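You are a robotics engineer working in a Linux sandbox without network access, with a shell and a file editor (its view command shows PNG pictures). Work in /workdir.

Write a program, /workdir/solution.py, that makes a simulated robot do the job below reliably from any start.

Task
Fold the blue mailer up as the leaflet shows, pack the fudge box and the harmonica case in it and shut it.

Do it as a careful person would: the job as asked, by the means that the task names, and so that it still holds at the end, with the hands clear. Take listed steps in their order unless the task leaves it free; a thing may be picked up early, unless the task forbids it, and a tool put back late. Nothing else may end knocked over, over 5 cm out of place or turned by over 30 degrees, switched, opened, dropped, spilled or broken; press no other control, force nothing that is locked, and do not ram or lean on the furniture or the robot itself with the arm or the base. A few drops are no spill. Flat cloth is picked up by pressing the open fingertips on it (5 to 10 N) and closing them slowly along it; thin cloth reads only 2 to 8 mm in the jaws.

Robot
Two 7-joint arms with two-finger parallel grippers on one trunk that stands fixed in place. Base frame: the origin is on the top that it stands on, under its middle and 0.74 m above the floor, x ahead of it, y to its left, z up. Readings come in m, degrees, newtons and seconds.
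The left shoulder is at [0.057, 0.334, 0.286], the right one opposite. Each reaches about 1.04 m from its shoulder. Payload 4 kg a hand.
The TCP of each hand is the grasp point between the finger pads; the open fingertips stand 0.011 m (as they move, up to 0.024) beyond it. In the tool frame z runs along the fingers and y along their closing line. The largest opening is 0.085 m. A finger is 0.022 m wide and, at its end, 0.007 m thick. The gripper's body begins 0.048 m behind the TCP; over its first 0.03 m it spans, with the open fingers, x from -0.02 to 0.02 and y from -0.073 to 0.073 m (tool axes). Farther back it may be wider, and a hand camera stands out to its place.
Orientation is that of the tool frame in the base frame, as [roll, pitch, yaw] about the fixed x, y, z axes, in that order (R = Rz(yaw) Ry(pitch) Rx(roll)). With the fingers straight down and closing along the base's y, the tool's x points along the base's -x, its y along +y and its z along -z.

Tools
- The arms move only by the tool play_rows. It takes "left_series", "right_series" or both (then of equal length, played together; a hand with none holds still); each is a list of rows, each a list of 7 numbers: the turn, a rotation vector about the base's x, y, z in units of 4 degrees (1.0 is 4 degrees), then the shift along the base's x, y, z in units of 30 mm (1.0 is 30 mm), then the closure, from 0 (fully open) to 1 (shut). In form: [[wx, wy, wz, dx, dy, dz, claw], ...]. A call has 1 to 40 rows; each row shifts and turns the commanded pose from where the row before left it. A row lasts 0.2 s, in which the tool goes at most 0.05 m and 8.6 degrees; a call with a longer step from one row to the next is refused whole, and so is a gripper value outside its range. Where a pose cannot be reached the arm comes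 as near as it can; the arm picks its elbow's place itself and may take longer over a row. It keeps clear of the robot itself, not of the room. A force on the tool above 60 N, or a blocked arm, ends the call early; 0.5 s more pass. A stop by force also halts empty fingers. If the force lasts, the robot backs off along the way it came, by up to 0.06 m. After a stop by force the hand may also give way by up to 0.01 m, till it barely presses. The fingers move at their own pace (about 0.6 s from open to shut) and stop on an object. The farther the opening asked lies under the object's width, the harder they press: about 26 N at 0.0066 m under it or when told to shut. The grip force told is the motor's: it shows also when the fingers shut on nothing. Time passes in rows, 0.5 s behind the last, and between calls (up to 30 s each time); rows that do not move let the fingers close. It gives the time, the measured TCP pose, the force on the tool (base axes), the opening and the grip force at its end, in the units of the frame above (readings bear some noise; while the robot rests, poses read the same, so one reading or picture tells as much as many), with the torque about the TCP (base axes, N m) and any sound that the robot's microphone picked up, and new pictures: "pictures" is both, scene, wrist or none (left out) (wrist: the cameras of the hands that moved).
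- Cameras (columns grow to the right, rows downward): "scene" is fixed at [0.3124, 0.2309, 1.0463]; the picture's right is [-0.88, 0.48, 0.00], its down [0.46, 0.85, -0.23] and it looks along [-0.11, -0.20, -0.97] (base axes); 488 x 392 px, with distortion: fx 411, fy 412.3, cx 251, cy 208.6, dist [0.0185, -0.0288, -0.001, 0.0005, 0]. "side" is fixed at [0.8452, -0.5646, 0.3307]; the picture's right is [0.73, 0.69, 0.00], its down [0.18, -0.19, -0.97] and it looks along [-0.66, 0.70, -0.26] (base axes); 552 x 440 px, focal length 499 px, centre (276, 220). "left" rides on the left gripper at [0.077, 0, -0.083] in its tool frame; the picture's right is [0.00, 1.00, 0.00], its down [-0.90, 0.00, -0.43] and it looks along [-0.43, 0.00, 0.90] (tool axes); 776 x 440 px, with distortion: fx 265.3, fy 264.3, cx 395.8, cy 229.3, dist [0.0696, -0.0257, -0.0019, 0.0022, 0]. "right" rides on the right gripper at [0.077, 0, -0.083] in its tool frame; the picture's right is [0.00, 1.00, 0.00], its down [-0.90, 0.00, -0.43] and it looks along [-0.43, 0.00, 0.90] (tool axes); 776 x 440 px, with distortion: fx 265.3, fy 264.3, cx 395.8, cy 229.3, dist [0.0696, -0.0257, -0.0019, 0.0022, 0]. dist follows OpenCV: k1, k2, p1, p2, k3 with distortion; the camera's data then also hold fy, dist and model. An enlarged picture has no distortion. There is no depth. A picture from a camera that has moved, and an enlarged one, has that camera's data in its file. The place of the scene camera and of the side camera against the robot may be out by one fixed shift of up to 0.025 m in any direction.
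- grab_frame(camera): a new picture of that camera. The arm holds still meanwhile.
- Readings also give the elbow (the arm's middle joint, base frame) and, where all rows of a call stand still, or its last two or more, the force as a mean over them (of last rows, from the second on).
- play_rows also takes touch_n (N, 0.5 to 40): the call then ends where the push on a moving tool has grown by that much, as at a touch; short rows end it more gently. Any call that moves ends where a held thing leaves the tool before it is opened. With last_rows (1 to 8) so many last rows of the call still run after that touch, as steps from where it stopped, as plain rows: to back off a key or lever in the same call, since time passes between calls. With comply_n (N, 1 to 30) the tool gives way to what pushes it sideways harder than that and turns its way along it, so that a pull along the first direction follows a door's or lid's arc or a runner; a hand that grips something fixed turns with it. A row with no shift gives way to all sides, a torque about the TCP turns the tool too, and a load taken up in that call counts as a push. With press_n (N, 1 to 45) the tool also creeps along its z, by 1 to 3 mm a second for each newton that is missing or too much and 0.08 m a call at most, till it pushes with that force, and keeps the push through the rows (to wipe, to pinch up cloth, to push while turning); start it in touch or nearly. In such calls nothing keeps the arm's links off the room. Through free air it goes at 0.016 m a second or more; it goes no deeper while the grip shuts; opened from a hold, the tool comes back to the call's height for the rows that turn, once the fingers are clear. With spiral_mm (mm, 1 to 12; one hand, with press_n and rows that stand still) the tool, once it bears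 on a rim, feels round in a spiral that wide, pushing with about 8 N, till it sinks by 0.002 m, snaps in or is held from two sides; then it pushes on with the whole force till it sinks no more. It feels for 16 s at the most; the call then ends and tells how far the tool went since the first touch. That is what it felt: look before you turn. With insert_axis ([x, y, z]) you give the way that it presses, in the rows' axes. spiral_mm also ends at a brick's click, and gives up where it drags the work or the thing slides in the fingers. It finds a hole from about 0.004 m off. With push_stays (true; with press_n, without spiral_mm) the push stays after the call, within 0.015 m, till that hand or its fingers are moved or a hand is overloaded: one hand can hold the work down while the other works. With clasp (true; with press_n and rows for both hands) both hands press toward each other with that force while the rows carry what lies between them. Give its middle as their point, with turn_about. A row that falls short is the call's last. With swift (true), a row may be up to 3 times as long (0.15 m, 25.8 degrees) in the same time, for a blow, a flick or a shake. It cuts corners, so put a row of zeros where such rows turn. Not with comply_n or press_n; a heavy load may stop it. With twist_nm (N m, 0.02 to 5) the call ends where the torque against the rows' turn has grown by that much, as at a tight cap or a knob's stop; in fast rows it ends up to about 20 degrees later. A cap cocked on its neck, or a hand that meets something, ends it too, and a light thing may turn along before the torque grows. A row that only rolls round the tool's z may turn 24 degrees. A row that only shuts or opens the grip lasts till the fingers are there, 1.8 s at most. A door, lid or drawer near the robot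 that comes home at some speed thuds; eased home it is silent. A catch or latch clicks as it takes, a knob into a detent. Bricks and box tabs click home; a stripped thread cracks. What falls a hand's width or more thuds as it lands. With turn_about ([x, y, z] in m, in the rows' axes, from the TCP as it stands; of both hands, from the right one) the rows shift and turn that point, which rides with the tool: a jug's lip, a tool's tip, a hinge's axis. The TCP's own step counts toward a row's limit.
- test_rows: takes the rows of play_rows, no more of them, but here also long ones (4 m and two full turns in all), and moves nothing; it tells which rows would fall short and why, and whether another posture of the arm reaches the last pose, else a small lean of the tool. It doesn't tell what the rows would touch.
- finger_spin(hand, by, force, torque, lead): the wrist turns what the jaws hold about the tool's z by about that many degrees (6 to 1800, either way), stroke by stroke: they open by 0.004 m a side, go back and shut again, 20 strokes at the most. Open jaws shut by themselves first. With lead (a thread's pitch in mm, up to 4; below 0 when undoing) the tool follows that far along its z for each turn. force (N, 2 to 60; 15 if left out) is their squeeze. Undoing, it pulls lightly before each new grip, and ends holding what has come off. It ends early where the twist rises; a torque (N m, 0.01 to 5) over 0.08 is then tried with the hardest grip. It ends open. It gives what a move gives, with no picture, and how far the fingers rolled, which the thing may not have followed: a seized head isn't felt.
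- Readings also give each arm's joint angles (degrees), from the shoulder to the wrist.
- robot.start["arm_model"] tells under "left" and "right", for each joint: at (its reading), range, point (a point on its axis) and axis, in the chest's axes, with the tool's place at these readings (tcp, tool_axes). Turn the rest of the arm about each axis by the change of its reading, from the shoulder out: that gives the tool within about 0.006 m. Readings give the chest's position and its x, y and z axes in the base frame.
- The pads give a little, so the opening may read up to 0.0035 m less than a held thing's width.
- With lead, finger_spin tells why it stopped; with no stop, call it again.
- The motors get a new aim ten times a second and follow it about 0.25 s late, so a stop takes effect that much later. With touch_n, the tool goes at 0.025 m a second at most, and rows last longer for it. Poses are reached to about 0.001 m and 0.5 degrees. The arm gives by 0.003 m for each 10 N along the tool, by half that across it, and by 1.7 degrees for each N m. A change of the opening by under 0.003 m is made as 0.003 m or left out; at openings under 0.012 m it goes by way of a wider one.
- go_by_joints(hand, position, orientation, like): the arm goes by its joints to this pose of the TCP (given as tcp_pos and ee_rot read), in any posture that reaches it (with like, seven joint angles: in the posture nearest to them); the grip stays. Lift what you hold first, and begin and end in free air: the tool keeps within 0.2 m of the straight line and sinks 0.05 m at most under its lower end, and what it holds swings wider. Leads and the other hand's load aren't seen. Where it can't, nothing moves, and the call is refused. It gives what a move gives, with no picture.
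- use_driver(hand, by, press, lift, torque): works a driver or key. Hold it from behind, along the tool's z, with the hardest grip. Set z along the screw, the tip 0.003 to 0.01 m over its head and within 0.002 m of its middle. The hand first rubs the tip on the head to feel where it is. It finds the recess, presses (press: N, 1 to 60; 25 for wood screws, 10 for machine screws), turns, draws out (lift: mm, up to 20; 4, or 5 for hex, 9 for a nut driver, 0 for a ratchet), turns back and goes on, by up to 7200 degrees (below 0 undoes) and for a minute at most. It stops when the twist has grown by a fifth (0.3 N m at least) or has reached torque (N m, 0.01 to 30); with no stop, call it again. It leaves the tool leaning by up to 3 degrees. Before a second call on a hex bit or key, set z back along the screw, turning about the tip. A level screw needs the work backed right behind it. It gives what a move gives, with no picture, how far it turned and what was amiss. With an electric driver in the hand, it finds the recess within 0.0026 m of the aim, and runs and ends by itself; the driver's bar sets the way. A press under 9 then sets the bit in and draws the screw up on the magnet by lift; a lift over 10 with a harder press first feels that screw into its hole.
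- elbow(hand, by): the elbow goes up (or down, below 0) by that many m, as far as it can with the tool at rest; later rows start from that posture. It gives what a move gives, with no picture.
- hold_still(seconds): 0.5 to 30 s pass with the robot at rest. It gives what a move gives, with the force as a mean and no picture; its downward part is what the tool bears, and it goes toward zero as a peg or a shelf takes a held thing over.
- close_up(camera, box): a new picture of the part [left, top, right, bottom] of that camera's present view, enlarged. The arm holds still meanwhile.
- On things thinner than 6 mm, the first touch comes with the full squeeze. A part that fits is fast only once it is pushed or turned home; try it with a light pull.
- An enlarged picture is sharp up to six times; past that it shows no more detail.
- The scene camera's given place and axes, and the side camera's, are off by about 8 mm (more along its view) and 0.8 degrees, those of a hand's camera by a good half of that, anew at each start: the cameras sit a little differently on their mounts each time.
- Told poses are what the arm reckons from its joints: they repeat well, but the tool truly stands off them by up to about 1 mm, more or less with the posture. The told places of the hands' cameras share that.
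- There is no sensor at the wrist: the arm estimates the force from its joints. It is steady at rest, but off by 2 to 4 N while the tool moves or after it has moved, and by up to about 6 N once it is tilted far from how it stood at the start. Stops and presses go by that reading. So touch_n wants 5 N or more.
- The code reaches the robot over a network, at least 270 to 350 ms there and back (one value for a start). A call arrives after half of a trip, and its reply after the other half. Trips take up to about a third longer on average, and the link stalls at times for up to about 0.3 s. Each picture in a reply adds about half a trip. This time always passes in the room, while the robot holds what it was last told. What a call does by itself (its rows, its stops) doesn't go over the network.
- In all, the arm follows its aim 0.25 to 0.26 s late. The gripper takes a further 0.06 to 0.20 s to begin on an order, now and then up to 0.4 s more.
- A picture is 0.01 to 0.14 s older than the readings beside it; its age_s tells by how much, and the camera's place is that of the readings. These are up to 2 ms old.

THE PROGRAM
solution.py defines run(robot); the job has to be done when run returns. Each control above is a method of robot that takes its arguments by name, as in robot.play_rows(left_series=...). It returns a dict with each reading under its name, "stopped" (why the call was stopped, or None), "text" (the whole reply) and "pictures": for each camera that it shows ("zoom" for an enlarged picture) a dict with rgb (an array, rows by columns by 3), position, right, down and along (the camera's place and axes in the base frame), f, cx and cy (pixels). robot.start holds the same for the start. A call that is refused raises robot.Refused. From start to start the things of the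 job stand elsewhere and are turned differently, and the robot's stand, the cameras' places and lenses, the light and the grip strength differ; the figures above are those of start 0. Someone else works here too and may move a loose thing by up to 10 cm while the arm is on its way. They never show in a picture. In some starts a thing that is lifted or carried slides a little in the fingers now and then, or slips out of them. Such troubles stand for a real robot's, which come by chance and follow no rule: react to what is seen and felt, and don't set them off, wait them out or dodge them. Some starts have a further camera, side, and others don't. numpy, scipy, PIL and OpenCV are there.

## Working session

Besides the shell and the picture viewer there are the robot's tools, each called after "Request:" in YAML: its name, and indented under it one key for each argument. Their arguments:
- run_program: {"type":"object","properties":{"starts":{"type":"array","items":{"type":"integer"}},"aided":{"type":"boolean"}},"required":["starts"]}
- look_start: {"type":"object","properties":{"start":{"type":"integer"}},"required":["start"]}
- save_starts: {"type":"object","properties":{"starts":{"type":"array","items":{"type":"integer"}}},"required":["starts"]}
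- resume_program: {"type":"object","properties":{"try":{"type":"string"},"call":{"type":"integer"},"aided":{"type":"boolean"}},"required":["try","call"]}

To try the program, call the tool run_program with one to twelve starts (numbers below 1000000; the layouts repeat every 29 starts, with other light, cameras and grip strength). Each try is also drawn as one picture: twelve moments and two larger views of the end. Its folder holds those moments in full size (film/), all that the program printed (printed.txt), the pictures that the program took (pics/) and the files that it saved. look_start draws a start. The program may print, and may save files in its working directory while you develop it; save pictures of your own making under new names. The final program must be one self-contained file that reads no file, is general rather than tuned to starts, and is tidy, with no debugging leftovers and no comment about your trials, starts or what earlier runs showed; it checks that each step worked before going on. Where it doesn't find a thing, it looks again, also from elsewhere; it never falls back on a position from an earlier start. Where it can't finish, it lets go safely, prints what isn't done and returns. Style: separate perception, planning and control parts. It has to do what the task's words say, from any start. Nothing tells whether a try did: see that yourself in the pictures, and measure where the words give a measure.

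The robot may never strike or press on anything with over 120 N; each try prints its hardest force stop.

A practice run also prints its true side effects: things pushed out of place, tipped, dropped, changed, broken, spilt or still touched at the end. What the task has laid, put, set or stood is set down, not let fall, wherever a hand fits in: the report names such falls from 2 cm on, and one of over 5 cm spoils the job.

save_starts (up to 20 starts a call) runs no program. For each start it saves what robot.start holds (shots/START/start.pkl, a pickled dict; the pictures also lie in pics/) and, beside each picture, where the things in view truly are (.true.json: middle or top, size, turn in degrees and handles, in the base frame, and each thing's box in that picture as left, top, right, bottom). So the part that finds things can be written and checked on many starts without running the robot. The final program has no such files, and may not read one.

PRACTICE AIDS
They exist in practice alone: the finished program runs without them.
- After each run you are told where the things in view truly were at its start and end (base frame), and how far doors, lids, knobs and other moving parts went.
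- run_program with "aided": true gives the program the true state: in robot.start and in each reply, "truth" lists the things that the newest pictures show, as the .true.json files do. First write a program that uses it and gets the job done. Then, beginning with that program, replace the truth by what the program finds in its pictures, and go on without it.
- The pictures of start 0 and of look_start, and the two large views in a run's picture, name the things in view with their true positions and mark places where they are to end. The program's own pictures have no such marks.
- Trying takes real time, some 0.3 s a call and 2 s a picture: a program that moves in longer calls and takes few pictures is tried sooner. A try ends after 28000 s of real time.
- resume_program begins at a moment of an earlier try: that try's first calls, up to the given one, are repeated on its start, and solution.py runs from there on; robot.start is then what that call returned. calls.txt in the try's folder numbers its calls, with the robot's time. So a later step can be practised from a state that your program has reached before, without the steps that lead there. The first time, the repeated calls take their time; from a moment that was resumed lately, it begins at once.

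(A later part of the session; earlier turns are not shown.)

```bash
cd /workdir; cat src/c_planning.py
```

```text
# ================================================================================================ planning
Hold = namedtuple("Hold", "take leave")     # the paths with which a hand takes hold of the mailer and lets it go


def interpolate(hand, start, path):
    """The poses that the hand passes, one for each row. It never rolls across the last joint's stop."""
    def heading(pose):
        return bearing(pose.wrist() - SHOULDER[hand]) + pose.roll(hand)

    steps = []
    for goal in path:
        shift, widening = goal.p - start.p, goal.opening - start.opening
        spin = np.degrees(Rotation.from_matrix(goal.axes @ start.axes.T).as_rotvec())
        if abs(spin[2]) > 60 and abs(heading(goal) - heading(start) - spin[2]) > 180:
            spin -= 360 * unit(spin)
        count = max(np.linalg.norm(shift) / min(0.2 * goal.speed, 0.049), np.linalg.norm(spin) / 8.4,
                    abs(widening) / min(0.2 * goal.speed, 0.03))
        count = max(1, int(np.ceil(count - 1e-6)))
        for part in np.arange(1, count + 1) / count:
            axes = Rotation.from_rotvec(np.radians(spin * part)).as_matrix() @ start.axes
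            steps.append(Pose(start.p + shift * part, axes, start.opening + widening * part, speed=1.0))
        steps += steps[-1:] * round(goal.pause / 0.2)
        start = goal
    return steps


class Side:
    """Waypoints of one hand in the frame of a thing; for the right hand x is mirrored, so x points to the hand's own side."""

    def __init__(self, place, hand="left"):
        self.place, self.hand = place, hand
        self.axes = turn(UP, place[2]) @ np.diag([SIGN[hand], 1.0, 1.0])

    def points(self, points):
        return on_table(self.place, np.multiply(points, (SIGN[self.hand], 1, 1)))

    def patch(self, xs, ys, z=0):
        return self.points(level_grid(np.linspace(*xs, 6), np.linspace(*ys, 6), z))

    def at(self, p, camera=FRONT, forward=0.0, outward=0.0, opening=0.0, finger=None, speed=200, pause=0.0):
        """The tool points down with its camera toward `camera`, and its wrist leans forward and outward by these angles.
        At p is the middle of the fingertips, or the pad's edge of the finger on side `finger`. Lengths are in mm."""
        lean = turn(OUT, forward) @ turn(BACK, outward)
        z, x = self.axes @ lean @ -UP, self.axes @ lean @ camera
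        axes = np.column_stack([x, np.cross(z, x), z])
        offset = vec(0, 0, tip_reach(opening * MM))
        if finger is not None:
            offset[1] = np.sign(axes[:, 1] @ self.axes @ finger) * opening * MM / 2
        return Pose(self.points(p) - axes @ offset, axes, opening * MM, speed * MM, pause)


# ---- where the hands wait and look from
def survey_pose(hand, number):
    """High over the table: 0 and 1 look at its middle in two different ways, 2 at its far end on this side."""
    side = Side(vec(0.27, 0, 90), hand)
    return (side.at((140, 0, 340), forward=10, opening=85), side.at((160, 20, 240), IN, opening=85),
            side.at((520, 50, 260), compass(-45), opening=85))[number]


def waiting(side):
    return side.at((180, -70, 200), forward=10, opening=85)


def over_flap(side):
    return side.at((135, 0, 200), OUT, opening=85)


def before_flap(side):
    return side.at((200, -130, 150), compass(-45), opening=85)


# ---- where the work is done
def work_place(edge):
    """Between the arms and well before the post, with most of the base on the table."""
    return vec(min(0.27, edge - 0.02), 0.01, 90)


def opening_place(edge):
    """Where the front wall is lifted. Its rim must lie well on the table or clear beyond it."""
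    place = work_place(edge)
    margin = edge - on_table(place, (0, FRONT_OUTLINE[0][1], 0))[0]
    return place - vec(0.025 - margin, 0, 0) if -0.015 < margin < 0.025 else place


def drawn_out(place):
    """So far forward that the lid is out from under the post."""
    return vec(0.34, *place[1:])


class Room:
    """The part of the table that the blank and the fingers pass over on the way from one place to the work place."""
    STEP, ORIGIN = 0.002, vec(-0.4, -0.8)

    def __init__(self, place, edge):
        work = work_place(edge)
        stops = [place, opening_place(edge), work, drawn_out(work)]
        shapes = [on_table(between, BLANK) for start, end in zip(stops, stops[1:]) for between in np.linspace(start, end, 20)]
        shapes += [on_table(work, [(-x, -y, 0), (x, -y, 0), (x, y, 0), (-x, y, 0)]) for x, y in ((250, 60), (175, 120))]
        free = np.ones((600, 800), np.uint8)
        for shape in shapes:
            cv2.fillPoly(free, [self.cells(shape)[:, ::-1].copy()], 0)
        self.distance = cv2.distanceTransform(free, cv2.DIST_L2, 5) * self.STEP

    def cells(self, points):
        return np.clip(np.round((points[..., :2] - self.ORIGIN) / self.STEP), 0, (599, 799)).astype(np.int32)

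    def gap(self, item, place):
        top = level_grid(np.linspace(-0.5, 0.5, 13) * item.length, np.linspace(-0.5, 0.5, 3) * item.width, 0)
        return self.distance[tuple(self.cells(on_table(place, top)).reshape(-1, 2).T)].min()


def parking_places(hand, edge):
    """Places before this hand's column, lengthwise toward it, the handiest first."""
    for y in (0.32, 0.35, 0.38, 0.41):
        place = vec(min(0.265, edge - 0.045), SIGN[hand] * y, 0)
        yield vec(*place[:2], bearing(place - SHOULDER[hand]))


def staging_place(side):
    """Beside the box, far enough from the shoulder for an upright grip."""
    return vec(*side.points((170, 2, 0))[:2], side.place[2] - 90)


# ---- holding the mailer
def press(side, spot, force=35, high=0.12, **stance):
    """Comes down on the card and bears on it."""
    pose = side.at((*spot, CARD), **stance)
    return [pose.at_height(high), pose.at_height(0.012), pose.at_height(0.002 - force / STIFFNESS, speed=0.04, pause=0.2)]


def press_hold(side, spot, **stance):
    path = press(side, spot, **stance)
    return Hold(path, [path[0], waiting(side)])


def hold_base(side):
    return press_hold(side, (0, 38), force=32, camera=BACK, forward=-12, opening=85)


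def hold_flap(side):
    return press_hold(side, (202, 15), forward=15)


def hold_flap_root(side):
    return press_hold(side, (100, 12), high=0.1, forward=15, opening=60)


def hold_between_ears(side):
    """Like hold_flap_root, but it leaves the front wall room to be bent far over."""
    stance = dict(forward=6, opening=60)
    way = [side.at(p, **stance) for p in ((140, -10, 130), (95, 0, 100), (95, 0, 30), (95, 24, 20))]
    return Hold(way + press(side, (95, 24), high=0.02, **stance), way[::-1] + [waiting(side)])


def hold_ears(side):
    """Draws each ear in, which sets its wall upright, then pinches both and bears down."""
    def at(y, z, opening, x=85.5, **pace):
        return side.at((x, y, z), forward=22, opening=opening, **pace)

    shut, ajar = dict(speed=100, pause=0.6), dict(speed=100, pause=0.2)
    back = [at(20, 110, 50, 90), at(20, 28, 50, 90), at(20, 28, 0, **shut), at(13, 12, 0, speed=40, pause=0.8), at(13, 12, 30, **ajar)]
    front = [at(-12, 28, 30), at(-12, 28, 0, **shut), at(-4, 12, 0, speed=40, pause=0.8), at(-4, 12, 30, **ajar)]
    both = [at(6, 12, 30, speed=60, pause=0.6), at(6, 12, 0, **shut), at(6, -3, 0, speed=40)]
    return Hold(back + front + both, [at(6, 8, 0, pause=0.6), at(6, 8, 30, pause=0.4), at(6, 108, 30)])


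def hold_side_wall(side):
    def at(y, z, opening, **pace):
        return side.at((85, y, z), forward=24, opening=opening, **pace)

    return Hold([side.at((110, -60, 130), forward=24, opening=35), at(-28, 85, 35), at(-8, 44, 35, speed=80),
                 at(-8, 44, 0, speed=60, pause=0.6), at(-8, 39, 0, speed=30)],
                [at(-8, 43, 0), at(-8, 43, 35, speed=80, pause=0.2), at(-30, 90, 35), side.at((140, -70, 140), forward=25), waiting(side)])


def hold_rim(side):
    """Bears on the side wall's top, clear of the closing lid."""
    def at(z, **pace):
        return side.at((92, 8, z), compass(-30), forward=30, outward=20, **pace)

    return Hold([at(120), at(78), at(60, speed=30)], [at(78, speed=60), at(120), waiting(side)])


def drag(place, goal, edge, hand):
    """Slides the flat blank by pressing the open fingertips on it."""
    spot = (0, max(10, (goal[0] - edge) / MM + 30))
    first, last = (press(Side(where, hand), spot, force=25, opening=85) for where in (place, goal))
    way = [press(Side(where, hand), spot, force=25, opening=85)[-1].shifted(speed=0.05) for where in np.linspace(place, goal, 9)[1:]]
    return first, way + [last[-1], last[1], last[0]]


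# ---- front and back wall
def lift_front(side):
    """One finger bears against the front wall's rim and takes it up along its arc."""
    def rim(angle, radius, dz=0, **pace):
        return side.at((40, -54 - radius * cos(angle), radius * sin(angle) + dz), OUT, forward=6, opening=55, finger=FRONT, **pace)

    return ([rim(0, 72, 60), rim(0, 72, 12, pause=0.6), rim(0, 72, -2.5, speed=30), rim(0, 57, -2.5, speed=20)]
            + [rim(angle, 57, dz, speed=40) for angle, dz in ((5, -2.5), (15, -2), (30, -2))]
            + [rim(50, 57, -2, speed=40, pause=1.0), rim(35, 62), rim(25, 80), rim(25, 80, 50)])


def bend_front(side, farthest, pause):
    """The shut fingers get behind the raised front wall and bend it over."""
    def at(angle, radius=50, dz=0, **pace):
        return side.at((30, -62 - radius * cos(angle), radius * sin(angle) + 1 + dz), forward=20, **pace)

    over = [at(angle, radius, speed=55) for angle, radius in ((20, 58), (35, 54), (50, 52), (70, 50), (90, 50), (105, 50), (120, 50), (130, 50))]
    rest = 0.5 * farthest - 10
    back = [at(angle, 52, speed=80) for angle in np.linspace(farthest - 10, rest, 5)]
    return [at(20, 85, 50), at(9, 80), at(9, 68, pause=0.6)] + over + [at(farthest, speed=30, pause=pause)] + back + [at(rest, 52, 70)]


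def front_grip(side, opening=0, lean=0, up=38, tilt=0, **pace):
    """Pinches the front wall `up` mm above its foot, while the base is tilted about the back wall's crease."""
    p = (45, 54 - 108 * cos(tilt) - up * sin(lean), 108 * sin(tilt) + up * cos(lean) + 1.5)
    return side.at(p, OUT, forward=lean, opening=opening, **pace)


def pinch_front(side):
    return [front_grip(side, 45, 25, 100), front_grip(side, 45, 25, speed=80), front_grip(side, 20, 25, speed=60),
            front_grip(side, 0, 25, speed=50, pause=0.6), front_grip(side, 0, 8)]


def hold_back_wall(side):
    stance = dict(camera=BACK, forward=-10)
    return Hold([side.at((65, 108, 40), **stance)] + press(side, (65, 108), force=30, high=0.03, **stance),
                [side.at((65, 108, 30), **stance), side.at((85, 108, 150), BACK), side.at((200, 0, 180), IN, forward=15)])


def swing_base(side):
    """The lid lies under the post, so the back wall is creased by swinging the base up against it."""
    up = [front_grip(side, lean=lean, tilt=tilt, speed=80) for tilt, lean in ((10, 5), (20, 0), (30, 0), (45, 0), (60, 0), (75, 0), (86, 0))]
    return up + [front_grip(side, tilt=99, speed=40, pause=4.4)] + [front_grip(side, tilt=tilt, speed=80) for tilt in (85, 70, 55)]


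def free_lid(side):
    """Draws the blank forward till the lid springs up, and lays it back."""
    far = Side(drawn_out(side.place), side.hand)
    return ([front_grip(far, tilt=tilt, speed=100) for tilt in (55, 40, 25, 12)]
            + [front_grip(side, tilt=8, speed=80), front_grip(side, lean=10, speed=50)])


def leave_front(side):
    return [front_grip(side, 0, 30), front_grip(side, 50, 40, speed=60), front_grip(side, 50, 40, 100)]


def bend_back(side):
    """The shut fingers get behind the lid, follow it down to the back wall and bend that far over."""
    def at(angle, radius=None, dz=0, **pace):
        y, z = (226 * cos(angle), 226 * sin(angle) - 22) if radius is None else (radius * cos(angle), radius * sin(angle))
        return side.at((50, 66 + y, z + dz), compass(-45), **pace)

    way = [at(angle, speed=80) for angle in (60, 75, 90)]
    way += [at(angle, radius, speed=80) for angle, radius in ((105, 204), (120, 200), (132, 190), (133, 120), (132, 60))]
    return ([side.at((60, -40, 230), compass(-45), forward=10), at(50, dz=70), at(35, dz=85), at(35, pause=0.6), at(45, speed=80)]
            + way + [at(140, 58, speed=40), at(147, 56, speed=30, pause=4.4)]
            + [pose.shifted(speed=0.1) for pose in way[:1:-1]] + [at(70), at(70, dz=70), side.at((80, -60, 270), compass(-45), forward=10)])


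# ---- ears and side walls
def bend_front_ear(side):
    def at(fold, z=9, radius=39, **pace):
        p = (85 + radius * cos(fold) + 11 * sin(fold), -56 + radius * sin(fold) - 11 * cos(fold), z)
        return side.at(p, compass(90 + max(fold, 10)), (24 if fold < 90 else 16) * cos(fold), 18 * sin(max(fold, 0)), **pace)

    return ([side.at((140, -100, 100), IN, forward=20), at(-60, 85, 55), at(-60, 9, 55), at(-30)]
            + [at(fold, speed=60) for fold in (0, 20, 45, 70, 95, 120, 135)] + [at(148, speed=40, pause=3.8)]
            + [at(fold, speed=80) for fold in (135, 120, 95, 65)] + [at(65, 110, pause=0.4)])


def bend_back_ear(side):
    def at(p, lean, **pace):
        return side.at(p, compass(-45), 0.75 * lean, 0.6 * lean, **pace)

    def ear(fold, lean, z, **pace):
        return at((85 + 39 * cos(fold) + 11 * sin(fold), 59 - 39 * sin(fold) + 11 * cos(fold), z), lean, **pace)

    way = ((0, 42, 28), (20, 40, 28), (45, 35, 28), (70, 30, 31), (95, 22, 31), (115, 20, 28), (130, 18, 17))
    back = ((130, 18, 16), (115, 20, 28), (95, 22, 32), (70, 25, 32))
    return ([at((150, -20, 110), 25), at((165, 40, 60), 38), at((158, 100, 28), 42), at((118, 100, 28), 42, speed=60, pause=0.6)]
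            + [ear(*stop, speed=60) for stop in way] + [ear(148, 15, 10, speed=40, pause=3.8)]
            + [ear(*stop, speed=80) for stop in back] + [at((130, 10, 35), 25), at((140, 0, 100), 15)])


def raise_side_wall(side):
    """Lifts the inner wall by its rim, pinches it and pulls the outer wall upright with it."""
    def at(x, z, opening=55, finger=OUT, forward=10, outward=0, **pace):
        return side.at((x, -3, z), FRONT, forward, outward, opening, finger, **pace)

    def rim(angle, radius, dz=0, **pace):
        return at(158 + radius * cos(angle), radius * sin(angle) + dz, forward=12, outward=5, **pace)

    def held(angle, opening=0, **pace):
        return at(88.2 + 71.5 * cos(angle), 44 + 64 * sin(angle), opening, None, **pace)

    return ([at(200, 120), rim(0, 75, 60), rim(0, 75).at_height(0.008), rim(0, 75, speed=30).at_height(-0.0025),
             rim(0, 58, speed=20).at_height(-0.0025, pause=0.6)]
            + [rim(angle, radius, speed=40) for angle, radius in ((5, 58), (15, 58), (30, 58), (50, 59))]
            + [rim(65, 61, speed=40, pause=1.0), rim(50, 70, speed=80), rim(35, 80), rim(25, 80, -24, pause=0.8)]
            + [rim(angle, 66, -22, speed=50) for angle in (27, 37, 50, 70)]
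            + [at(162, 44, speed=50, pause=0.8), at(162, 44, 14, speed=60), held(0, speed=40, pause=0.8)],
            [held(angle, speed=60) for angle in (15, 30, 45, 60, 75)]
            + [held(89, speed=40, pause=2.8), held(70, speed=80), held(55, speed=80), held(55, 30, pause=0.4), at(140, 130, 30, None, speed=80)])


def roll_side_wall(side):
    """The inner finger sweeps the inner wall over the ears and down; the outer one keeps the outer wall upright."""
    def at(x, z, opening, y=28, forward=36, speed=60, pause=0.0):
        return side.at((x, y, z), forward=forward, opening=opening, finger=IN, speed=speed, pause=pause)

    return [at(180, 135, 30, 0, 15, 200), at(180, 92, 30, 10, speed=200), at(140, 95, 40), at(105, 102, 55), at(80, 99, 65),
            at(62, 84, 65, pause=0.8), at(59, 72, 65), at(58, 58, 65, pause=0.8), at(58, 54, 32, speed=30), at(58, 40, 32, speed=40),
            at(60, 27, 30, speed=40, pause=0.8), astride(side, 22, 16, 20), astride(side, 14, 16, 20)]


def astride(side, z, opening, speed=100, pause=0.0):
    """The fingers on both faces of the rolled wall; between them the links bear on its top."""
    return side.at((84, 28, z), forward=36, opening=opening, speed=speed, pause=pause)


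def leave_side_wall(side):
    return [astride(side, 22, 0, pause=0.6), astride(side, 22, 30, 200, 0.4), side.at((84, 8, 122), forward=36, opening=30)]


# ---- lid
def on_lid(angle, distance, behind=0.0):
    """y and z of a point of the lid, which is upright at 0 degrees and shut at 90."""
    return LID_HINGE + distance * vec(-sin(angle), cos(angle)) + behind * vec(cos(angle), sin(angle))


def on_tuck(angle, fold, distance, behind=0.0):
    return on_lid(angle, LID_DEPTH) + on_lid(angle + fold, distance, behind) - LID_HINGE


def bend_wing(side):
    def at(p, forward, outward, **pace):
        return side.at(p, compass(-45), forward, outward, **pace)

    def wing(fold, lid, forward, outward, **pace):
        p = (77 + 42 * cos(fold) + 11 * sin(fold), *on_lid(lid, 50, 11 * cos(fold) - 42 * sin(fold)))
        return at(p, forward, outward, **pace)

    way = ((0, 0, 28, 25), (20, 8, 28, 25), (45, 8, 28, 23), (70, 4, 28, 20), (95, 0, 30, 18), (120, -4, 32, 16), (145, -8, 32, 15))
    return ([at((165, 0, 130), 28, 22), at((165, 85, 120), 28, 25), at((122, 85, 118), 28, 25, speed=80, pause=0.6)]
            + [wing(*stop, speed=60) for stop in way] + [wing(176, -20, 32, 15, speed=40, pause=3.8)]
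            + [wing(*stop, speed=80) for stop in way[:2:-1]] + [at((140, -30, 130), 28, 15)])


def crease_tuck(side):
    """The path to the pinch on the tuck, and the one that bends it over while the lid leans back."""
    def at(lid, fold, opening=0, distance=25, **pace):
        return side.at((35, *on_tuck(lid, fold, distance)), IN, lid + fold, 15, opening, **pace)

    return ([side.at((120, -10, 260), compass(-120), forward=10, opening=60), at(-8, 0, 60, 90), at(-8, 0, 60, speed=80),
             at(-8, 0, speed=60, pause=0.6)],
            [at(lid, fold, speed=60) for lid, fold in np.linspace((-8, 0), (-42, 108), 9)[1:]] + [at(-42, 108, pause=3.8)]
            + [at(lid, fold, speed=80) for lid, fold in np.linspace((-42, 108), (-24, 62), 4)[1:]]
            + [at(-24, 62, 40, speed=80), at(-24, 62, 40, 90), side.at((170, -40, 240), forward=15, opening=40)])


def close_lid(side):
    """One finger brings the lid down; the other bends the tuck under and leads it in behind the front wall."""
    def one(lid, distance, forward=0, opening=85, dz=0, **pace):
        y, z = on_lid(lid, distance, CARD / 2)
        return side.at((28, y, z + dz), IN, forward, 12, opening, BACK, **pace)

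    def both(lid, fold, distance, down_tuck, speed):
        span = on_lid(lid, distance, CARD / 2) - on_tuck(lid, fold, down_tuck, CARD / 2)
        return one(lid, distance, bearing(span), np.linalg.norm(span), speed=speed)

    return ([side.at((120, -10, 260), compass(-120), opening=85), one(-38, 112, dz=80), one(-38, 112, speed=80, pause=0.6)]
            + [one(lid, distance, speed=80) for lid, distance in ((-20, 95), (0, 92), (15, 90), (30, 88))]
            + [one(42, 86, -8, speed=60), one(52, 84, -10, speed=60), one(52, 84, -10, 55, speed=60, pause=0.8)]
            + [both(52, *stop, 40) for stop in ((68, 80, 40), (85, 72, 40), (100, 65, 39), (110, 62, 38))]
            + [both(52, 110, 62, 38, 40).shifted(pause=0.8)]
            + [both(*stop, 30) for stop in ((57, 109, 62, 34), (63, 107, 63, 28), (71, 103, 66, 21))]
            + [both(71, 103, 66, 21, 30).shifted(pause=0.8), one(73, 68, 10, 65, speed=40), one(78, 78, 5, 75, speed=40),
               one(84, 85, 0, 75, speed=40), one(90, 85, 0, 75, -2, speed=20, pause=3.8), one(90, 85, 0, 75, 15, speed=30),
               one(90, 85, 0, 75, 90), waiting(side)])


def push_back(side, distance):
    """The open fingers push the shut box toward the robot by its front wall."""
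    def at(y, z, **pace):
        return side.at((0, y, z), forward=25, opening=85, **pace)

    return [at(-130, 150), at(-100, 18), at(-78, 18, speed=60), at(distance / MM - 70, 18, speed=30, pause=0.4), at(-100, 18), at(-130, 150)]


# ---- the items
def item_grip(item, place, lean, gap=-6, dz=0, back=0, **pace):
    """Fingers on the item's long sides, `gap` mm wider than it; the wrist leans toward the item's heading."""
    pose = Side(place).at((0, 0, 3 + 11 * sin(lean) + dz if lean else 12 + dz), OUT, outward=lean, opening=item.width + gap, **pace)
    return pose.shifted(-pose.axes[:, 2] * back * MM, pause=pose.pause)


def over_item(item, place, lean):
    return item_grip(item, place, lean, 22, back=110)


def carry(hand, item, place, goal, lean, edge):
    """Low over the table, round the arm's column."""
    def polar(place):
        offset = place[:2] - SHOULDER[hand][:2]
        return vec(np.linalg.norm(offset), bearing(offset), wrap(place[2] - bearing(offset)))

    way = []
    for radius, angle, yaw in np.linspace(polar(place), polar(goal), 9):
        x, y, _ = SHOULDER[hand] + radius * compass(angle)
        way.append(vec(min(x, max(edge - 0.03, place[0], goal[0])), y, angle + yaw))
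    return [item_grip(item, where, lean, dz=15, speed=80) for where in way]


def item_balls(item, place):
    reach = (item.length - item.width) / 2 + 5
    return rod(*on_table(place, [(-reach, 0, 0), (reach, 0, 0)]), (item.width / 2 + 3) * MM)


def box_balls(place):
    """The room that the folded box takes with its lid open."""
    lines = ((60, -25, 35, 45), (60, 25, 35, 45), (50, 50, 110, 45), (50, 85, 160, 45), (45, 80, 200, 45))
    return np.vstack([rod(*on_table(place, [(-x, y, z), (x, y, z)]), radius * MM) for x, y, z, radius in lines])


def is_passable(hand, poses, obstacles):
    for pose in poses:
        balls = pose.balls()
        gap = np.min(cdist(balls[:, :3], obstacles[:, :3]) - balls[:, 3:] - obstacles[:, 3])
        if gap < 0.006 or np.linalg.norm(pose.wrist() - SHOULDER[hand]) < 0.258 or abs(pose.roll(hand)) > 150:
            return False
    return True


def ways_to_shift(hand, start, item, place, goal, edge, obstacles, most=48):
    """The grips (lean, heading) with which the item can be taken to the goal, the most upright first, each with its whole path."""
    for lean, half_turn in itertools.product(range(0, most + 1, 3), (0, 180)):
        here = vec(*place[:2], wrap(place[2] + half_turn))
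        path = [over_item(item, here, lean), item_grip(item, here, lean, 22), *carry(hand, item, here, goal, lean, edge), item_grip(item, goal, lean)]
        if is_passable(hand, path, obstacles) and is_passable(hand, interpolate(hand, start, path[:1]), obstacles):
            yield lean, here, path


def into_box(side, item, place, depth):
    """The paths that bring the item over the box, down into it till the fingertips are at height `depth`, and the hand out again."""
    def at(z, y=0, gap=-6, **pace):
        return side.at((0, y, z), IN, opening=item.width + gap, **pace)

    return ([item_grip(item, place, 0, dz=103, speed=100), side.at((110, -25, 115), compass(-120), opening=item.width - 6, speed=100),
             at(115, -20, speed=100), at(80, -6, speed=80)],
            [at(depth + 8, speed=60), at(depth, speed=30)],
            [at(depth, gap=4, speed=40, pause=0.8), at(80, -6, 4, speed=80), at(120, -30, 4), waiting(side)])
```

```bash
cd /workdir; cat src/d_control.py src/e_job.py
```

```text
# ================================================================================================ control
class Hands:
    """Plays waypoints on both arms and keeps track of what they were last told."""

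    def __init__(self, robot):
        self.robot, self.reply, self.sounds = robot, robot.start, ""
        self.aim = {hand: self.measured(hand) for hand in HANDS}

    def measured(self, hand):
        axes = Rotation.from_euler("xyz", self.reply[hand + "_ee_rot"], degrees=True).as_matrix()
        return Pose(self.reply[hand + "_tcp_pos"], axes, float(np.clip(self.reply[hand + "_opening"], 0, MAX_OPENING)))

    def opening(self, hand):
        return self.reply[hand + "_opening"] / MM

    def force(self, hand):
        return np.array(self.reply[hand + "_ft_force"], float)

    def elbow(self, hand):
        return np.array(self.reply[hand + "_elbow"], float)

    def resync(self):
        """A call that ends early leaves both arms aimed at where they stand."""
        for hand in HANDS:
            self.aim[hand] = self.measured(hand).shifted(opening=self.aim[hand].opening)

    @staticmethod
    def rows(poses):
        return [[*(np.degrees(Rotation.from_matrix(after.axes @ before.axes.T).as_rotvec()) / 4).tolist(),
                 *((after.p - before.p) / 0.03).tolist(), float(np.clip(1 - after.opening / MAX_OPENING, 0, 1))]
                for before, after in zip(poses, poses[1:])]

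    def can_play(self, hand, path):
        poses = [self.aim[hand]] + interpolate(hand, self.aim[hand], [pose.shifted(speed=1.0) for pose in path])
        picks = np.unique(np.linspace(0, len(poses) - 1, 41).round().astype(int))
        reply = self.robot.test_rows(**{hand + "_series": self.rows([poses[k] for k in picks])})
        return "short by" not in reply["text"]

    def paired(self, paths):
        """Equally many steps for both hands. A hand without a path gets steps too, so that it keeps any push."""
        steps = {hand: interpolate(hand, self.aim[hand], paths[hand] or [self.aim[hand]]) for hand in HANDS}
        count = max(len(poses) for poses in steps.values())
        return {hand: poses + poses[-1:] * (count - len(poses)) for hand, poses in steps.items()}

    def move(self, left=(), right=(), carrying=False, **options):
        """Plays a path on either hand or both. Returns whether a touch that was asked for ended it."""
        steps, self.sounds = self.paired({"left": left, "right": right}), ""
        while steps["left"]:
            played = min(len(steps["left"]), 40)
            series = {hand + "_series": self.rows([self.aim[hand]] + steps[hand][:played]) for hand in HANDS}
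            self.reply = self.robot.play_rows(**series, **options)
            self.sounds += " ".join(re.findall(r"heard: (.*)", self.reply["text"])) + " "
            self.aim = {hand: steps[hand][played - 1].shifted(speed=0.2) for hand in HANDS}
            stopped = self.reply["stopped"] or ("out of reach" if "out of reach" in self.reply["text"] else "")
            if not stopped:
                steps = {hand: poses[played:] for hand, poses in steps.items()}
                continue
            self.resync()
            if "as was asked" in stopped:
                return True
            require("left the tool" in stopped and not carrying, stopped.split(";")[0])
            row = re.search(r"row (\d+)", stopped)
            played = min(int(row.group(1)), played) if row else played
            steps = self.paired({hand: poses[played - 1:] for hand, poses in steps.items()})
        return False

    def move_one(self, hand, path, **options):
        return self.move(**{hand: path}, **options)

    def go_by_joints(self, hand, goal):
        """Brings the arm to the pose with its elbow up."""
        heading = bearing(goal.wrist() - SHOULDER[hand])
        self.reply = self.robot.go_by_joints(
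            hand=hand, position=goal.p.tolist(), like=[-heading, 5, 0, 100, 0, 80, -goal.roll(hand)],
            orientation=Rotation.from_matrix(goal.axes).as_euler("xyz", degrees=True).tolist())
        self.resync()
        require(not self.reply["stopped"], "the arm was stopped")
        self.aim[hand] = goal.shifted(opening=self.aim[hand].opening)


# ================================================================================================ the job
class Job:
    """The steps in the leaflet's order. Each one checks its result and raises Trouble if that is not there."""

    def __init__(self, robot):
        self.robot = robot
        self.hands = Hands(robot)
        self.eyes = Eyes(robot, self.hands)
        self.place = self.edge = None       # of the mailer; x of the table's front edge
        self.items = {}                     # where each item was last seen
        self.holds = {}                     # for each hand that holds the mailer: its plan and the path to let go
        self.carrier = None                 # the hand that has an item

    def steps(self):
        return [("laying the blank ready", self.lay_ready), ("lifting the front wall", self.open_front),
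                ("creasing the back wall", self.crease_back), ("standing the back wall up", self.stand_back),
                ("standing the front wall up", self.stand_front),
                *((f"turning in the {hand} ears", lambda hand=hand: self.turn_ears(hand)) for hand in HANDS),
                *((f"rolling in the {hand} side wall", lambda hand=hand: self.fold_side(hand)) for hand in HANDS),
                *((f"turning in the {hand} lid wing", lambda hand=hand: self.turn_wing(hand)) for hand in HANDS),
                ("creasing the tuck", self.bend_tuck),
                ("packing the fudge box", lambda: self.pack(FUDGE, CARD, 24)),
                ("packing the harmonica case", lambda: self.pack(HARMONICA, CARD + FUDGE.height, 37)),
                ("shutting the lid", self.shut), ("pushing the box back from the table's edge", self.secure)]

    def run(self):
        steps = self.steps()
        for number, (name, step) in enumerate(steps):
            if not self.attempt(name, step):
                print("Not done: " + ", ".join(name for name, _ in steps[number:]) + ".")
                return

    def attempt(self, name, step, tries=4):
        for _ in range(tries):
            try:
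                step()
                return True
            except (Trouble, self.robot.Refused) as trouble:
                print(f"Trouble in {name}: {trouble}")
                self.withdraw()
        return False

    # ---- hands
    def side(self, hand):
        return Side(self.place, hand)

    def hold(self, hand, plan):
        """This hand holds the mailer as `plan` says; then the other one lets go."""
        if hand not in self.holds or self.holds[hand][0] is not plan:
            self.let_go(hand)
            take, leave = plan(self.side(hand))
            self.hands.move_one(hand, take)
            self.holds[hand] = plan, leave
        self.let_go(OTHER[hand])

    def let_go(self, hand):
        if hand in self.holds:
            self.hands.move_one(hand, self.holds.pop(hand)[1])

    def require_card(self, hand, what):
        require(1.8 < self.hands.opening(hand) < 7.5, f"{what} is not between the fingers")

    def withdraw(self):
        """Sets down what is carried, opens both hands and takes them up and away."""
        self.holds.clear()
        for hand in HANDS:
            try:
                aim = self.hands.aim[hand]
                if hand == self.carrier and self.hands.opening(hand) > 20:
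                    self.hands.move_one(hand, [aim.at_height(0.002, speed=0.05)], touch_n=10)
                here = self.hands.measured(hand)
                wide = min(here.opening + (0.008 if hand == self.carrier else 0.025), MAX_OPENING)
                self.hands.move_one(hand, [here.shifted(opening=wide, pause=0.6), here.shifted(UP * max(0.02, 0.24 - here.p[2]), opening=wide, speed=0.08)])
                self.hands.move_one(hand, [survey_pose(hand, 0)])
            except (Trouble, self.robot.Refused) as trouble:
                print(f"Trouble in withdrawing the {hand} hand: {trouble}")
        self.carrier = None

    # ---- looking
    def look(self, hand, pose):
        self.hands.move_one(hand, [pose])
        return self.eyes.view(hand)

    def look_with_both(self, pose_of):
        self.hands.move(*([pose_of(hand)] for hand in HANDS))
        return [self.eyes.view(hand) for hand in HANDS]

    def locate(self, sights, reach=0.015, calibrate=False):
        place, share = fit_place(sights, self.place, reach, calibrate)
        require(share > 0.45, "the mailer is not where it was")
        self.place = place

    def locate_by_flap(self, hand):
        view = self.look(hand, over_flap(self.side(hand)))
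        self.locate([(view, flat_edges(FLAP_OUTLINE, [SIGN[hand]]))])
        return view

    def locate_box(self):
        views = self.look_with_both(lambda hand: waiting(self.side(hand)))
        self.locate([(view, box_edges(view, self.place)) for view in views], 0.025)
        return views

    def require_bare(self, view, points, what):
        require(view.blue_share(points) < 0.3, f"{what} has not stayed up")

    def find_blank(self, views, calibrate=False):
        sights = [(view, flat_edges(HALF_BLANK)) for view in views]
        self.place = search_blank(views)
        self.place = fit_place(sights, self.place, 0.02)[0]
        self.locate(sights, 0.008, calibrate)

    def find_items(self, items, views=()):
        """Looks from one place after another till all these items are seen on the table."""
        looks = [lambda: list(views)] + [lambda number=number: self.look_with_both(lambda hand: survey_pose(hand, number)) for number in (0, 1, 0, 2, 0)]
        for look in looks + [lambda: [self.eyes.view("scene")]]:
            views = look()
            for item in list(items) if views else ():
                found = [find_item(views, item, (0.2, y), 0.29) for y in (0.29, -0.29)]
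                place = next((place for place in found if place is not None and place[0] < self.edge), None)
                if place is not None:
                    self.items[item] = place
                    items = [other for other in items if other != item]
            if not items:
                return
        raise Trouble(f"the {items[0].name} is not to be seen")

    # ---- making ready
    def take_stock(self):
        for hand in sorted(HANDS, key=lambda hand: SIGN[hand] * self.hands.aim[hand].p[1]):
            self.hands.go_by_joints(hand, survey_pose(hand, 0))
        high, low = (self.look_with_both(lambda hand: survey_pose(hand, number)) for number in (0, 1))
        self.find_blank(high + low, calibrate=True)
        self.edge = table_edge(low)
        self.find_items(ITEMS, high + low)

    def lay_ready(self):
        """Takes the items out of the way and slides the blank to where both hands can work on it."""
        self.take_stock()
        goal = opening_place(self.edge)
        for _ in range(8):
            room = Room(self.place, self.edge)
            hindering = [item for item in ITEMS if room.gap(item, self.items[item]) < 0.008 or not self.is_handy(item)]
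            if hindering:
                self.park(hindering[0], room)
            elif is_near(self.place, goal, 0.008, 4):
                return
            else:
                hand = "right" if self.place[1] > 0 else "left"
                down, away = drag(self.place, goal, self.edge, hand)
                self.hands.move(**{hand: [survey_pose(hand, 0)], OTHER[hand]: [waiting(Side(vec(0.27, 0.08 * SIGN[OTHER[hand]], 90), OTHER[hand]))]})
                self.hands.move_one(hand, down + away)
            views = self.look_with_both(lambda hand: survey_pose(hand, 0))
            self.find_blank(views)
        raise Trouble("the blank does not come to its place")

    def hand_for(self, item):
        return "left" if self.items[item][1] > 0 else "right"

    def obstacles(self, item, box):
        others = [item_balls(other, place) for other, place in self.items.items() if other != item]
        return np.vstack([STAND, *others] + ([] if box is None else [box_balls(box)]))

    def is_handy(self, item):
        """Whether the item can be fetched from where it lies once the box stands."""
        side = Side(work_place(self.edge), self.hand_for(item))
        ways = ways_to_shift(side.hand, waiting(side), item, self.items[item], staging_place(side), self.edge, self.obstacles(item, side.place))
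        return next(ways, None) is not None

    def park(self, item, room):
        goal = next((place for place in parking_places(self.hand_for(item), self.edge) if room.gap(item, place) > 0.015), None)
        require(goal is not None, f"there is no room for the {item.name}")
        self.hands.move(*([survey_pose(hand, 0)] for hand in HANDS))
        self.shift(item, goal, None)

    # ---- the items
    def sight_item(self, hand, item, place, lean):
        """A close look from right over the item. Returns its place, with the heading kept."""
        view = self.look(hand, over_item(item, place, lean))
        seen = find_item([view], item, place[:2], 0.11)
        if seen is None:
            self.hands.move_one(hand, [survey_pose(hand, 0)])
            self.find_items([item])
            raise Trouble(f"the {item.name} is not where it was")
        self.items[item] = vec(*seen[:2], place[2] + wrap(2 * (seen[2] - place[2])) / 2)
        return self.items[item]

    def grip_item(self, hand, item, place, lean):
        self.hands.move_one(hand, [over_item(item, place, lean), item_grip(item, place, lean, 22, back=28)])
        require(not self.hands.move_one(hand, [item_grip(item, place, lean, 22, speed=25)], touch_n=12), f"the fingers met the {item.name}")
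        self.carrier = hand
        self.hands.move_one(hand, [item_grip(item, place, lean, speed=60, pause=0.6)])
        require(abs(self.hands.opening(hand) - item.width) < 4, f"the {item.name} is not between the fingers")

    def shift(self, item, goal, box):
        """Sets the item down at another place on the table."""
        hand = self.hand_for(item)
        for _ in range(3):
            ways = ways_to_shift(hand, self.hands.aim[hand], item, self.items[item], goal, self.edge, self.obstacles(item, box))
            lean, planned = next(((lean, place) for lean, place, path in ways if self.hands.can_play(hand, path)), (None, None))
            require(lean is not None, f"the {item.name} cannot be reached")
            place = self.sight_item(hand, item, planned, lean)
            if is_near(place, planned, 0.006, 4):
                break
        self.grip_item(hand, item, place, lean)
        self.hands.move_one(hand, carry(hand, item, place, goal, lean, self.edge), carrying=True)
        self.hands.move_one(hand, [item_grip(item, goal, lean, speed=25)], carrying=True, touch_n=10)
        here = self.hands.aim[hand]
        self.hands.move_one(hand, [here.shifted(opening=(item.width + 22) * MM, speed=0.06, pause=0.4), over_item(item, goal, lean)])
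        self.items[item], self.carrier = goal, None

    def pack(self, item, level, depth):
        """Lays the item on what is `level` mm high in the box."""
        for hand in HANDS:
            self.let_go(hand)
        self.locate_box()
        hand = self.hand_for(item)
        side = self.side(hand)
        self.hands.move_one(OTHER[hand], [Side(self.place, OTHER[hand]).at((260, -70, 220), forward=10, opening=85)])
        if not is_near(self.items[item], staging_place(side), 0.015, 10):
            self.shift(item, staging_place(side), self.place)
        place = self.sight_item(hand, item, self.items[item], 0)
        self.grip_item(hand, item, place, 0)
        over, down, away = into_box(side, item, place, depth)
        self.hands.move_one(hand, over + down, carrying=True)
        self.hands.move_one(hand, away)
        self.carrier = None
        require(self.is_packed(item, level), f"the {item.name} is not in the box")
        del self.items[item]

    def is_packed(self, item, level):
        side = self.side("right")
        view = self.look("right", side.at((0, -10, 230), opening=85, forward=-8))
        self.hands.move_one("right", [waiting(side)])
        return find_item([view], item, self.place[:2], 0.03, level) is not None

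    # ---- folding
    def open_front(self):
        self.hands.move(*([before_flap(self.side(hand))] for hand in HANDS))
        self.hold("right", hold_base)
        self.locate([(self.eyes.view("left"), flat_edges(HALF_BLANK))])
        side = self.side("left")
        self.hands.move(left=lift_front(side) + bend_front(side, 130, 0.8))
        self.require_bare(self.look("left", before_flap(side)), side.patch((30, 80), (-114, -102)), "the front wall")

    def crease_back(self):
        self.hold("right", hold_base)
        self.hands.move(left=pinch_front(self.side("left")))
        self.require_card("left", "the front wall")
        del self.holds["right"]
        self.hands.move(right=[self.hands.aim["right"].shifted(0.03 * UP)])
        self.place = work_place(self.edge)
        side = self.side("left")
        take, leave = hold_back_wall(self.side("right"))
        self.hands.move(left=[front_grip(side, lean=8, speed=60)], right=take[:1])
        self.hands.move(right=take[1:])
        self.hands.move(left=swing_base(side))
        self.hands.move(right=leave)
        self.hands.move(left=free_lid(side))
        self.hold("right", hold_flap)
        self.hands.move(left=leave_front(side))
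        self.require_bare(self.locate_by_flap("left"), side.patch((112, 128), (170, 192)), "the lid")

    def stand_back(self):
        self.hold("right", hold_flap)
        side = self.side("left")
        self.hands.move(left=bend_back(side))
        self.require_bare(self.locate_by_flap("left"), side.patch((88, 110), (92, 98)), "the back wall")

    def stand_front(self):
        self.hold("right", hold_between_ears)
        side = self.side("left")
        self.hands.move(left=[side.at((120, -140, 150), forward=20)] + bend_front(side, 149, 4.4))
        self.require_bare(self.locate_by_flap("left"), side.patch((88, 110), (-101, -95)), "the front wall")

    def turn_ears(self, hand):
        self.hold(OTHER[hand], hold_between_ears if hand == "left" else hold_flap_root)
        self.locate_by_flap(hand)
        side = self.side(hand)
        self.hands.move_one(hand, [waiting(side)] + bend_front_ear(side) + bend_back_ear(side))
        view = self.locate_by_flap(hand)
        for name, ys in (("front", (-74, -64)), ("back", (64, 74))):
            self.require_bare(view, side.patch((98, 114), ys), f"the {name} ear")

    def fold_side(self, hand):
        if hand == "left":
            self.hold("right", hold_ears)
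            self.require_card("right", "an ear")
        elif "left" not in self.holds:
            self.hold("left", hold_side_wall)
        self.let_go(hand)
        self.locate_by_flap(hand)
        side = self.side(hand)
        to_pinch, upright = raise_side_wall(side)
        self.hands.move_one(hand, to_pinch)
        self.require_card(hand, "the inner wall")
        self.hands.move_one(hand, upright + roll_side_wall(side))
        self.seat(side)

    def seat(self, side):
        """Squeezes the rolled wall and bears down on it in turns, till both tabs click into their slots."""
        hand, z, clicks = side.hand, 14, self.hands.sounds.count("click")
        self.hands.move_one(hand, [astride(side, z, 0, pause=0.8)])
        clicks += self.hands.sounds.count("click")
        for push, opening in itertools.product((40, 45, 50), (13, 9, 0)):
            if clicks < 2:
                z -= np.clip((push - self.hands.force(hand)[2]) / 3, 0, 8) if z > -8 else 0
            if clicks < 2 or opening == 0:
                self.hands.move_one(hand, [astride(side, z, opening, pause=0.8)])
                clicks += self.hands.sounds.count("click")
            if clicks >= 2 and opening == 0:
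                self.hands.move_one(hand, [astride(side, z + 3, 0, 20)])
                self.holds[hand] = None, leave_side_wall(side)
                return
        raise Trouble("the tabs have not clicked")

    def turn_wing(self, hand):
        if hand == "left":
            for each in HANDS:
                self.let_go(each)
            self.locate_box()
        self.hold(OTHER[hand], hold_side_wall)
        side = self.side(hand)
        self.hands.move_one(hand, bend_wing(side))
        self.require_bare(self.look(hand, over_flap(side)), side.patch((108, 124), (66, 74), 125), "the wing")
        self.hands.move_one(hand, [waiting(side)])

    def bend_tuck(self):
        self.hold("left", hold_side_wall)
        to_pinch, over = crease_tuck(self.side("right"))
        self.hands.move(right=to_pinch)
        self.require_card("right", "the tuck")
        self.hands.move(right=over)

    def shut(self):
        self.locate_box()
        self.hold("left", hold_rim)
        self.hands.move(right=close_lid(self.side("right")))
        self.let_go("left")
        self.robot.hold_still(seconds=3)
        require(max(stray_blue(view, self.place) for view in self.locate_box()) < 0.03, "the lid has not stayed shut")

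    def secure(self):
        overhang = on_table(self.place, (0, BOX[0, 1], 0))[0] - self.edge
        if overhang > 0:
            self.hands.move(left=[Side(self.place).at((260, -70, 220), forward=10, opening=85)],
                            right=push_back(self.side("right"), overhang + 0.01))
            self.place = self.place - vec(overhang + 0.01, 0, 0)
            self.locate_box()


def run(robot):
    Job(robot).run()
```

```bash
cd /workdir; cat dev/harness.py build.sh; ls runs/046_start2; cat runs/046_start2/calls.txt | cut -c1-300
```

```text
# ---- development harness
import builtins, pickle, time as _time
P = globals().get('P', {}); STATE = globals().get('STATE')
np.set_printoptions(precision=3, suppress=True, linewidth=200)
def log(*a):
    with open('log.txt', 'a') as f: builtins.print(*a, file=f)
def print(*a): log('PRINT', *a)
ab = lambda n: ''.join(w[0] for w in n.split()).upper() if ' ' in n else n
class Tap:
    """Wraps the robot: counts calls, keeps the truth and the odd texts."""
    def __init__(s, robot): s.r = robot; s.start = robot.start; s.Refused = robot.Refused; s.truth = {}; s.fresh = set(); s.n = 0; s.prev = {}; s.t = 0; s.note('start', robot.start)
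    def note(s, name, r):
        t = r.get('truth'); s.t = r.get('time', s.t)
        if t:
            t = t['things'] if isinstance(t, dict) else t
            s.fresh = {x['name'].replace('blue mailer ', '') for x in t}
            for x in t: s.truth[x['name'].replace('blue mailer ', '')] = x
        ex = [l for l in r.get('text', '').split('\n') if l and not l.startswith(('time:', 'left_', 'right_', 'chest ', 'left joints', 'right joints', 'stops so far', 'truth'))]
        if ex and name in ('play_rows', 'go_by_joints', 'test_rows') and not (len(ex) == 1 and 'left the tool' in ex[0] and not s.job.carrier): log(f'   #{s.n} {name}:', ' / '.join(ex)[:P.get('txt', 260)])
    def __getattr__(s, name):
        def call(**kw):
            r = getattr(s.r, name)(**kw); s.n += 1; s.note(name, r); return r
        return call
    def pose(s, name):
        m = s.truth.get(name); return None if m is None else vec(m['centre'][0], m['centre'][1], m['yaw'])
    def state(s, all=False):
        m = s.truth.get('blue mailer')
        if not m: return ''
        A = {ab(n): s.truth[n]['now'] for n in sorted(s.fresh) if 'now' in s.truth[n]}
        ch = {k: v for k, v in A.items() if abs(v - s.prev.get(k, 0)) > 2.4 or (all and abs(v) > 1.4)}; s.prev.update(ch)
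        return f"M={','.join(str(round(x * 1000)) for x in m['centre'])}/{m['yaw']:.0f}/{m.get('tilt')} " + ' '.join(f'{k}={v:.0f}' for k, v in ch.items())
fmt = lambda p: 'None' if p is None else f'({p[0] * 1000:.1f},{p[1] * 1000:.1f},{p[2]:.1f})'
def err(tap, name, p, period=360):
    t = tap.pose(name)
    if t is None or p is None or name not in tap.fresh: return ''
    d = p - t; d[2] = (d[2] + period / 2) % period - period / 2; return ' err' + fmt(d)
_fit, _find, _stray, _search_top = fit_place, find_item, stray_blue, search_top
class DevJob(Job):
    def __init__(s, robot):
        s.sim = type(robot).__name__ == 'Sim'; s.tap = tap = Tap(robot); tap.job = s; s.carrier = None; s.shots = []; s.k = 0; s.tag = ''
        if 'left_tcp_pos' not in tap.start: tap.start = tap.hold_still(seconds=0.5)
        Job.__init__(s, tap); G = globals(); view, move = s.eyes.view, s.hands.move
        def logged_move(left=(), right=(), **kw):
            try: return move(left, right, **kw)
            finally:
                H = s.hands; who = ('L' if left else '') + ('R' if right else '')
                if s.sim or P.get('moves', 1) and (min([p.p[2] for p in list(left) + list(right)]) < 0.15):
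                    log(f"  #{tap.n} t={tap.t:.0f} {who}", ' '.join(h[0] + str(np.round(H.force(h)).astype(int).tolist()).replace(' ', '') + f'w{H.opening(h):.1f}' for h in HANDS), tap.state() if s.sim or P.get('live') else '')
                if s.sim:
                    r = robot; T = {k: v for k, v in r.touch.items() if P.get('pads') or 'pad' not in k}
                    if T or r.warn: log('        ', ' '.join(f'{k}={v:.0f}' for k, v in T.items()), '| !', ' '.join(f'{k}={v:.0f}' for k, v in r.warn.items()))
                    r.reset_log()
        s.hands.move = logged_move
        if s.sim:
            class V:
                def blue_share(v, p): return 0
            s.eyes.view = lambda cam: V()
            G.update(fit_place=lambda *a: (tap.pose('blue mailer') + P.get('bias', 0), 1), search_blank=lambda v: tap.pose('blue mailer'), table_edge=lambda v: robot.edge,
                     find_item=lambda v, item, *a: tap.pose(item.name), stray_blue=lambda *a: 0, box_edges=lambda *a: None)
            return
        def saved_view(cam):
            v = view(cam); s.k += 1; v.k = s.k
            pic = dict(v.picture); pic['rgb'] = cv2.imencode('.png', np.asarray(pic['rgb']))[1].tobytes()
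            pickle.dump(dict(cam=cam, pic=pic, mount=v.mount.copy(), mask=np.packbits(np.isnan(v.rgb[..., 0])), truth=dict(tap.truth), place=s.place, tag=s.tag,
                             poses={h: vars(s.hands.measured(h)) for h in HANDS}), open(f'view{s.k:03d}.pkl', 'wb'))
            log(f'  #{tap.n} view{s.k} {cam}', tap.state()); return v
        s.eyes.view = saved_view
        def fit(sights, place, *a):
            p, share = _fit(sights, place, *a); log(f'     fit {fmt(p)} share {share:.2f}' + err(tap, 'blue mailer', p))
            if P.get('true_box') and s.tag[:4] in ('turn', 'pack', 'shut', 'push') and 'ears' not in s.tag: return tap.pose('blue mailer'), 1
            return p, share
        def top(view, item, z, centre, radius, yaws, step):
            p, c = _search_top(view, item, z, centre, radius, yaws, step)
            if step < 0.002: s.cands.append(f'v{view.k}:{c:.2f}' + (fmt(p) if c > 0.1 else ''))
            return p, c
        def find(views, item, *a):
            s.cands = []; p = _find(views, item, *a); log(f'     {item.name[:5]} {fmt(p)}' + err(tap, item.name, p, 180), *s.cands); return p
        def stray(view, place):
            x = _stray(view, place); log(f'     stray {x:.3f}'); return 0 if P.get('lenient') else x
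        G.update(fit_place=fit, find_item=find, stray_blue=stray, search_top=top)
    def require_bare(s, view, points, what):
        if not s.sim:
            x = view.blue_share(points); log(f'     bare {what}: blue {x:.2f} seen {np.isfinite(view.colours(points)[..., 0]).mean():.2f}')
            if not P.get('lenient'): Job.require_bare(s, view, points, what)
    def take_stock(s):
        try: Job.take_stock(s)
        finally: log('     edge', s.edge, 'mounts', {h: (s.eyes.mounts[h] * 1000).round(1).tolist() for h in HANDS}, 'q', [np.round(s.hands.reply[h + '_joint angles']).astype(int).tolist() for h in HANDS])
    def dump(s):
        pose = lambda p: (p.p.tolist(), p.axes.tolist(), float(p.opening), float(p.speed), float(p.pause))
        return dict(t=s.tap.t, n=s.tap.n, place=None if s.place is None else s.place.tolist(), edge=s.edge, items={i.name: p.tolist() for i, p in s.items.items()}, mounts={c: m.tolist() for c, m in s.eyes.mounts.items()},
                    aim={h: pose(p) for h, p in s.hands.aim.items()}, holds={h: (getattr(f, '__name__', None), [pose(p) for p in path]) for h, (f, path) in s.holds.items()}, prev=s.tap.prev)
    def restore(s, d):
        pose = lambda a: Pose(np.array(a[0]), np.array(a[1]), *a[2:])
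        s.place = None if d['place'] is None else np.array(d['place']); s.edge = d['edge']; s.items = {i: np.array(d['items'][i.name]) for i in ITEMS if i.name in d['items']}
        for c, m in d['mounts'].items(): s.eyes.mounts[c][:] = m
        s.hands.aim = {h: pose(a) for h, a in d['aim'].items()}; s.holds = {h: (globals().get(f), [pose(a) for a in path]) for h, (f, path) in d['holds'].items()}; s.tap.prev = d['prev']; s.tap.n = d['n']
    def steps(s):
        steps = Job.steps(s); a, b = P.get('from', 0), P.get('to', 99); s.names = [n for n, _ in steps]
        return steps[a:b + 1]
    def attempt(s, name, step):
        k = s.names.index(name); s.tag = name; log(f'== {k} {name} #{s.tap.n} t={s.tap.t:.0f}')
        if not s.sim:
            with open('states.txt', 'a') as f: builtins.print({k: s.dump()}, file=f)
        ok = Job.attempt(s, name, step, P.get('tries', 4))
        if s.sim: s.shots.append((name, s.tap.r.draw(*P.get('view', (50, 30, .7))))); s.saver(k + 1)
        return ok
def run(robot):
    job = DevJob(robot)
    if STATE: job.restore(STATE)
    try: job.run()
    except Exception:
        import traceback; log(traceback.format_exc())
    log('== end', f'#{job.tap.n} t={job.tap.t:.0f}', job.tap.state(True), {i.name: (job.tap.truth.get(i.name) or {}).get('centre') for i in ITEMS})
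#!/bin/bash
# build.sh "P-dict" [RUNFOLDER STEP]: builds solution.py with the harness; prints the call to resume from
cd /workdir; cat src/[a-e]*.py > solution.py
echo "P = ${1:-dict()}" >> solution.py
if [ -n "$2" ]; then python3 - $2 $3 <<'G'
import sys
from numpy import *
import numpy as np
S={}
for l in open(f'runs/{sys.argv[1]}/states.txt'): S.update(eval(l))
k=int(sys.argv[2]); open('solution.py','a').write(f"P['from'] = {k}\nSTATE = {S[k]!r}\n")
L=[l.split() for l in open(f'runs/{sys.argv[1]}/calls.txt')]
print('n',S[k]['n'],'t',S[k]['t'],[l for l in L if abs(float(l[1])-S[k]['t'])<1.5])
G
fi
cat dev/harness.py >> solution.py
python3 -m py_compile solution.py && date
calls.txt
film
film.png
log.txt
pics
printed.txt
solution.py
states.txt
view001.pkl
view002.pkl
view003.pkl
view004.pkl
1 9.6 s go_by_joints
2 16.4 s go_by_joints
3 17.4 s play_rows
4 17.9 s grab_frame
5 18.4 s grab_frame
6 21.7 s play_rows
7 22.0 s grab_frame
8 22.6 s grab_frame
9 32.4 s play_rows
10 34.5 s play_rows
11 35.6 s play_rows
12 37.7 s play_rows
13 38.8 s play_rows
```

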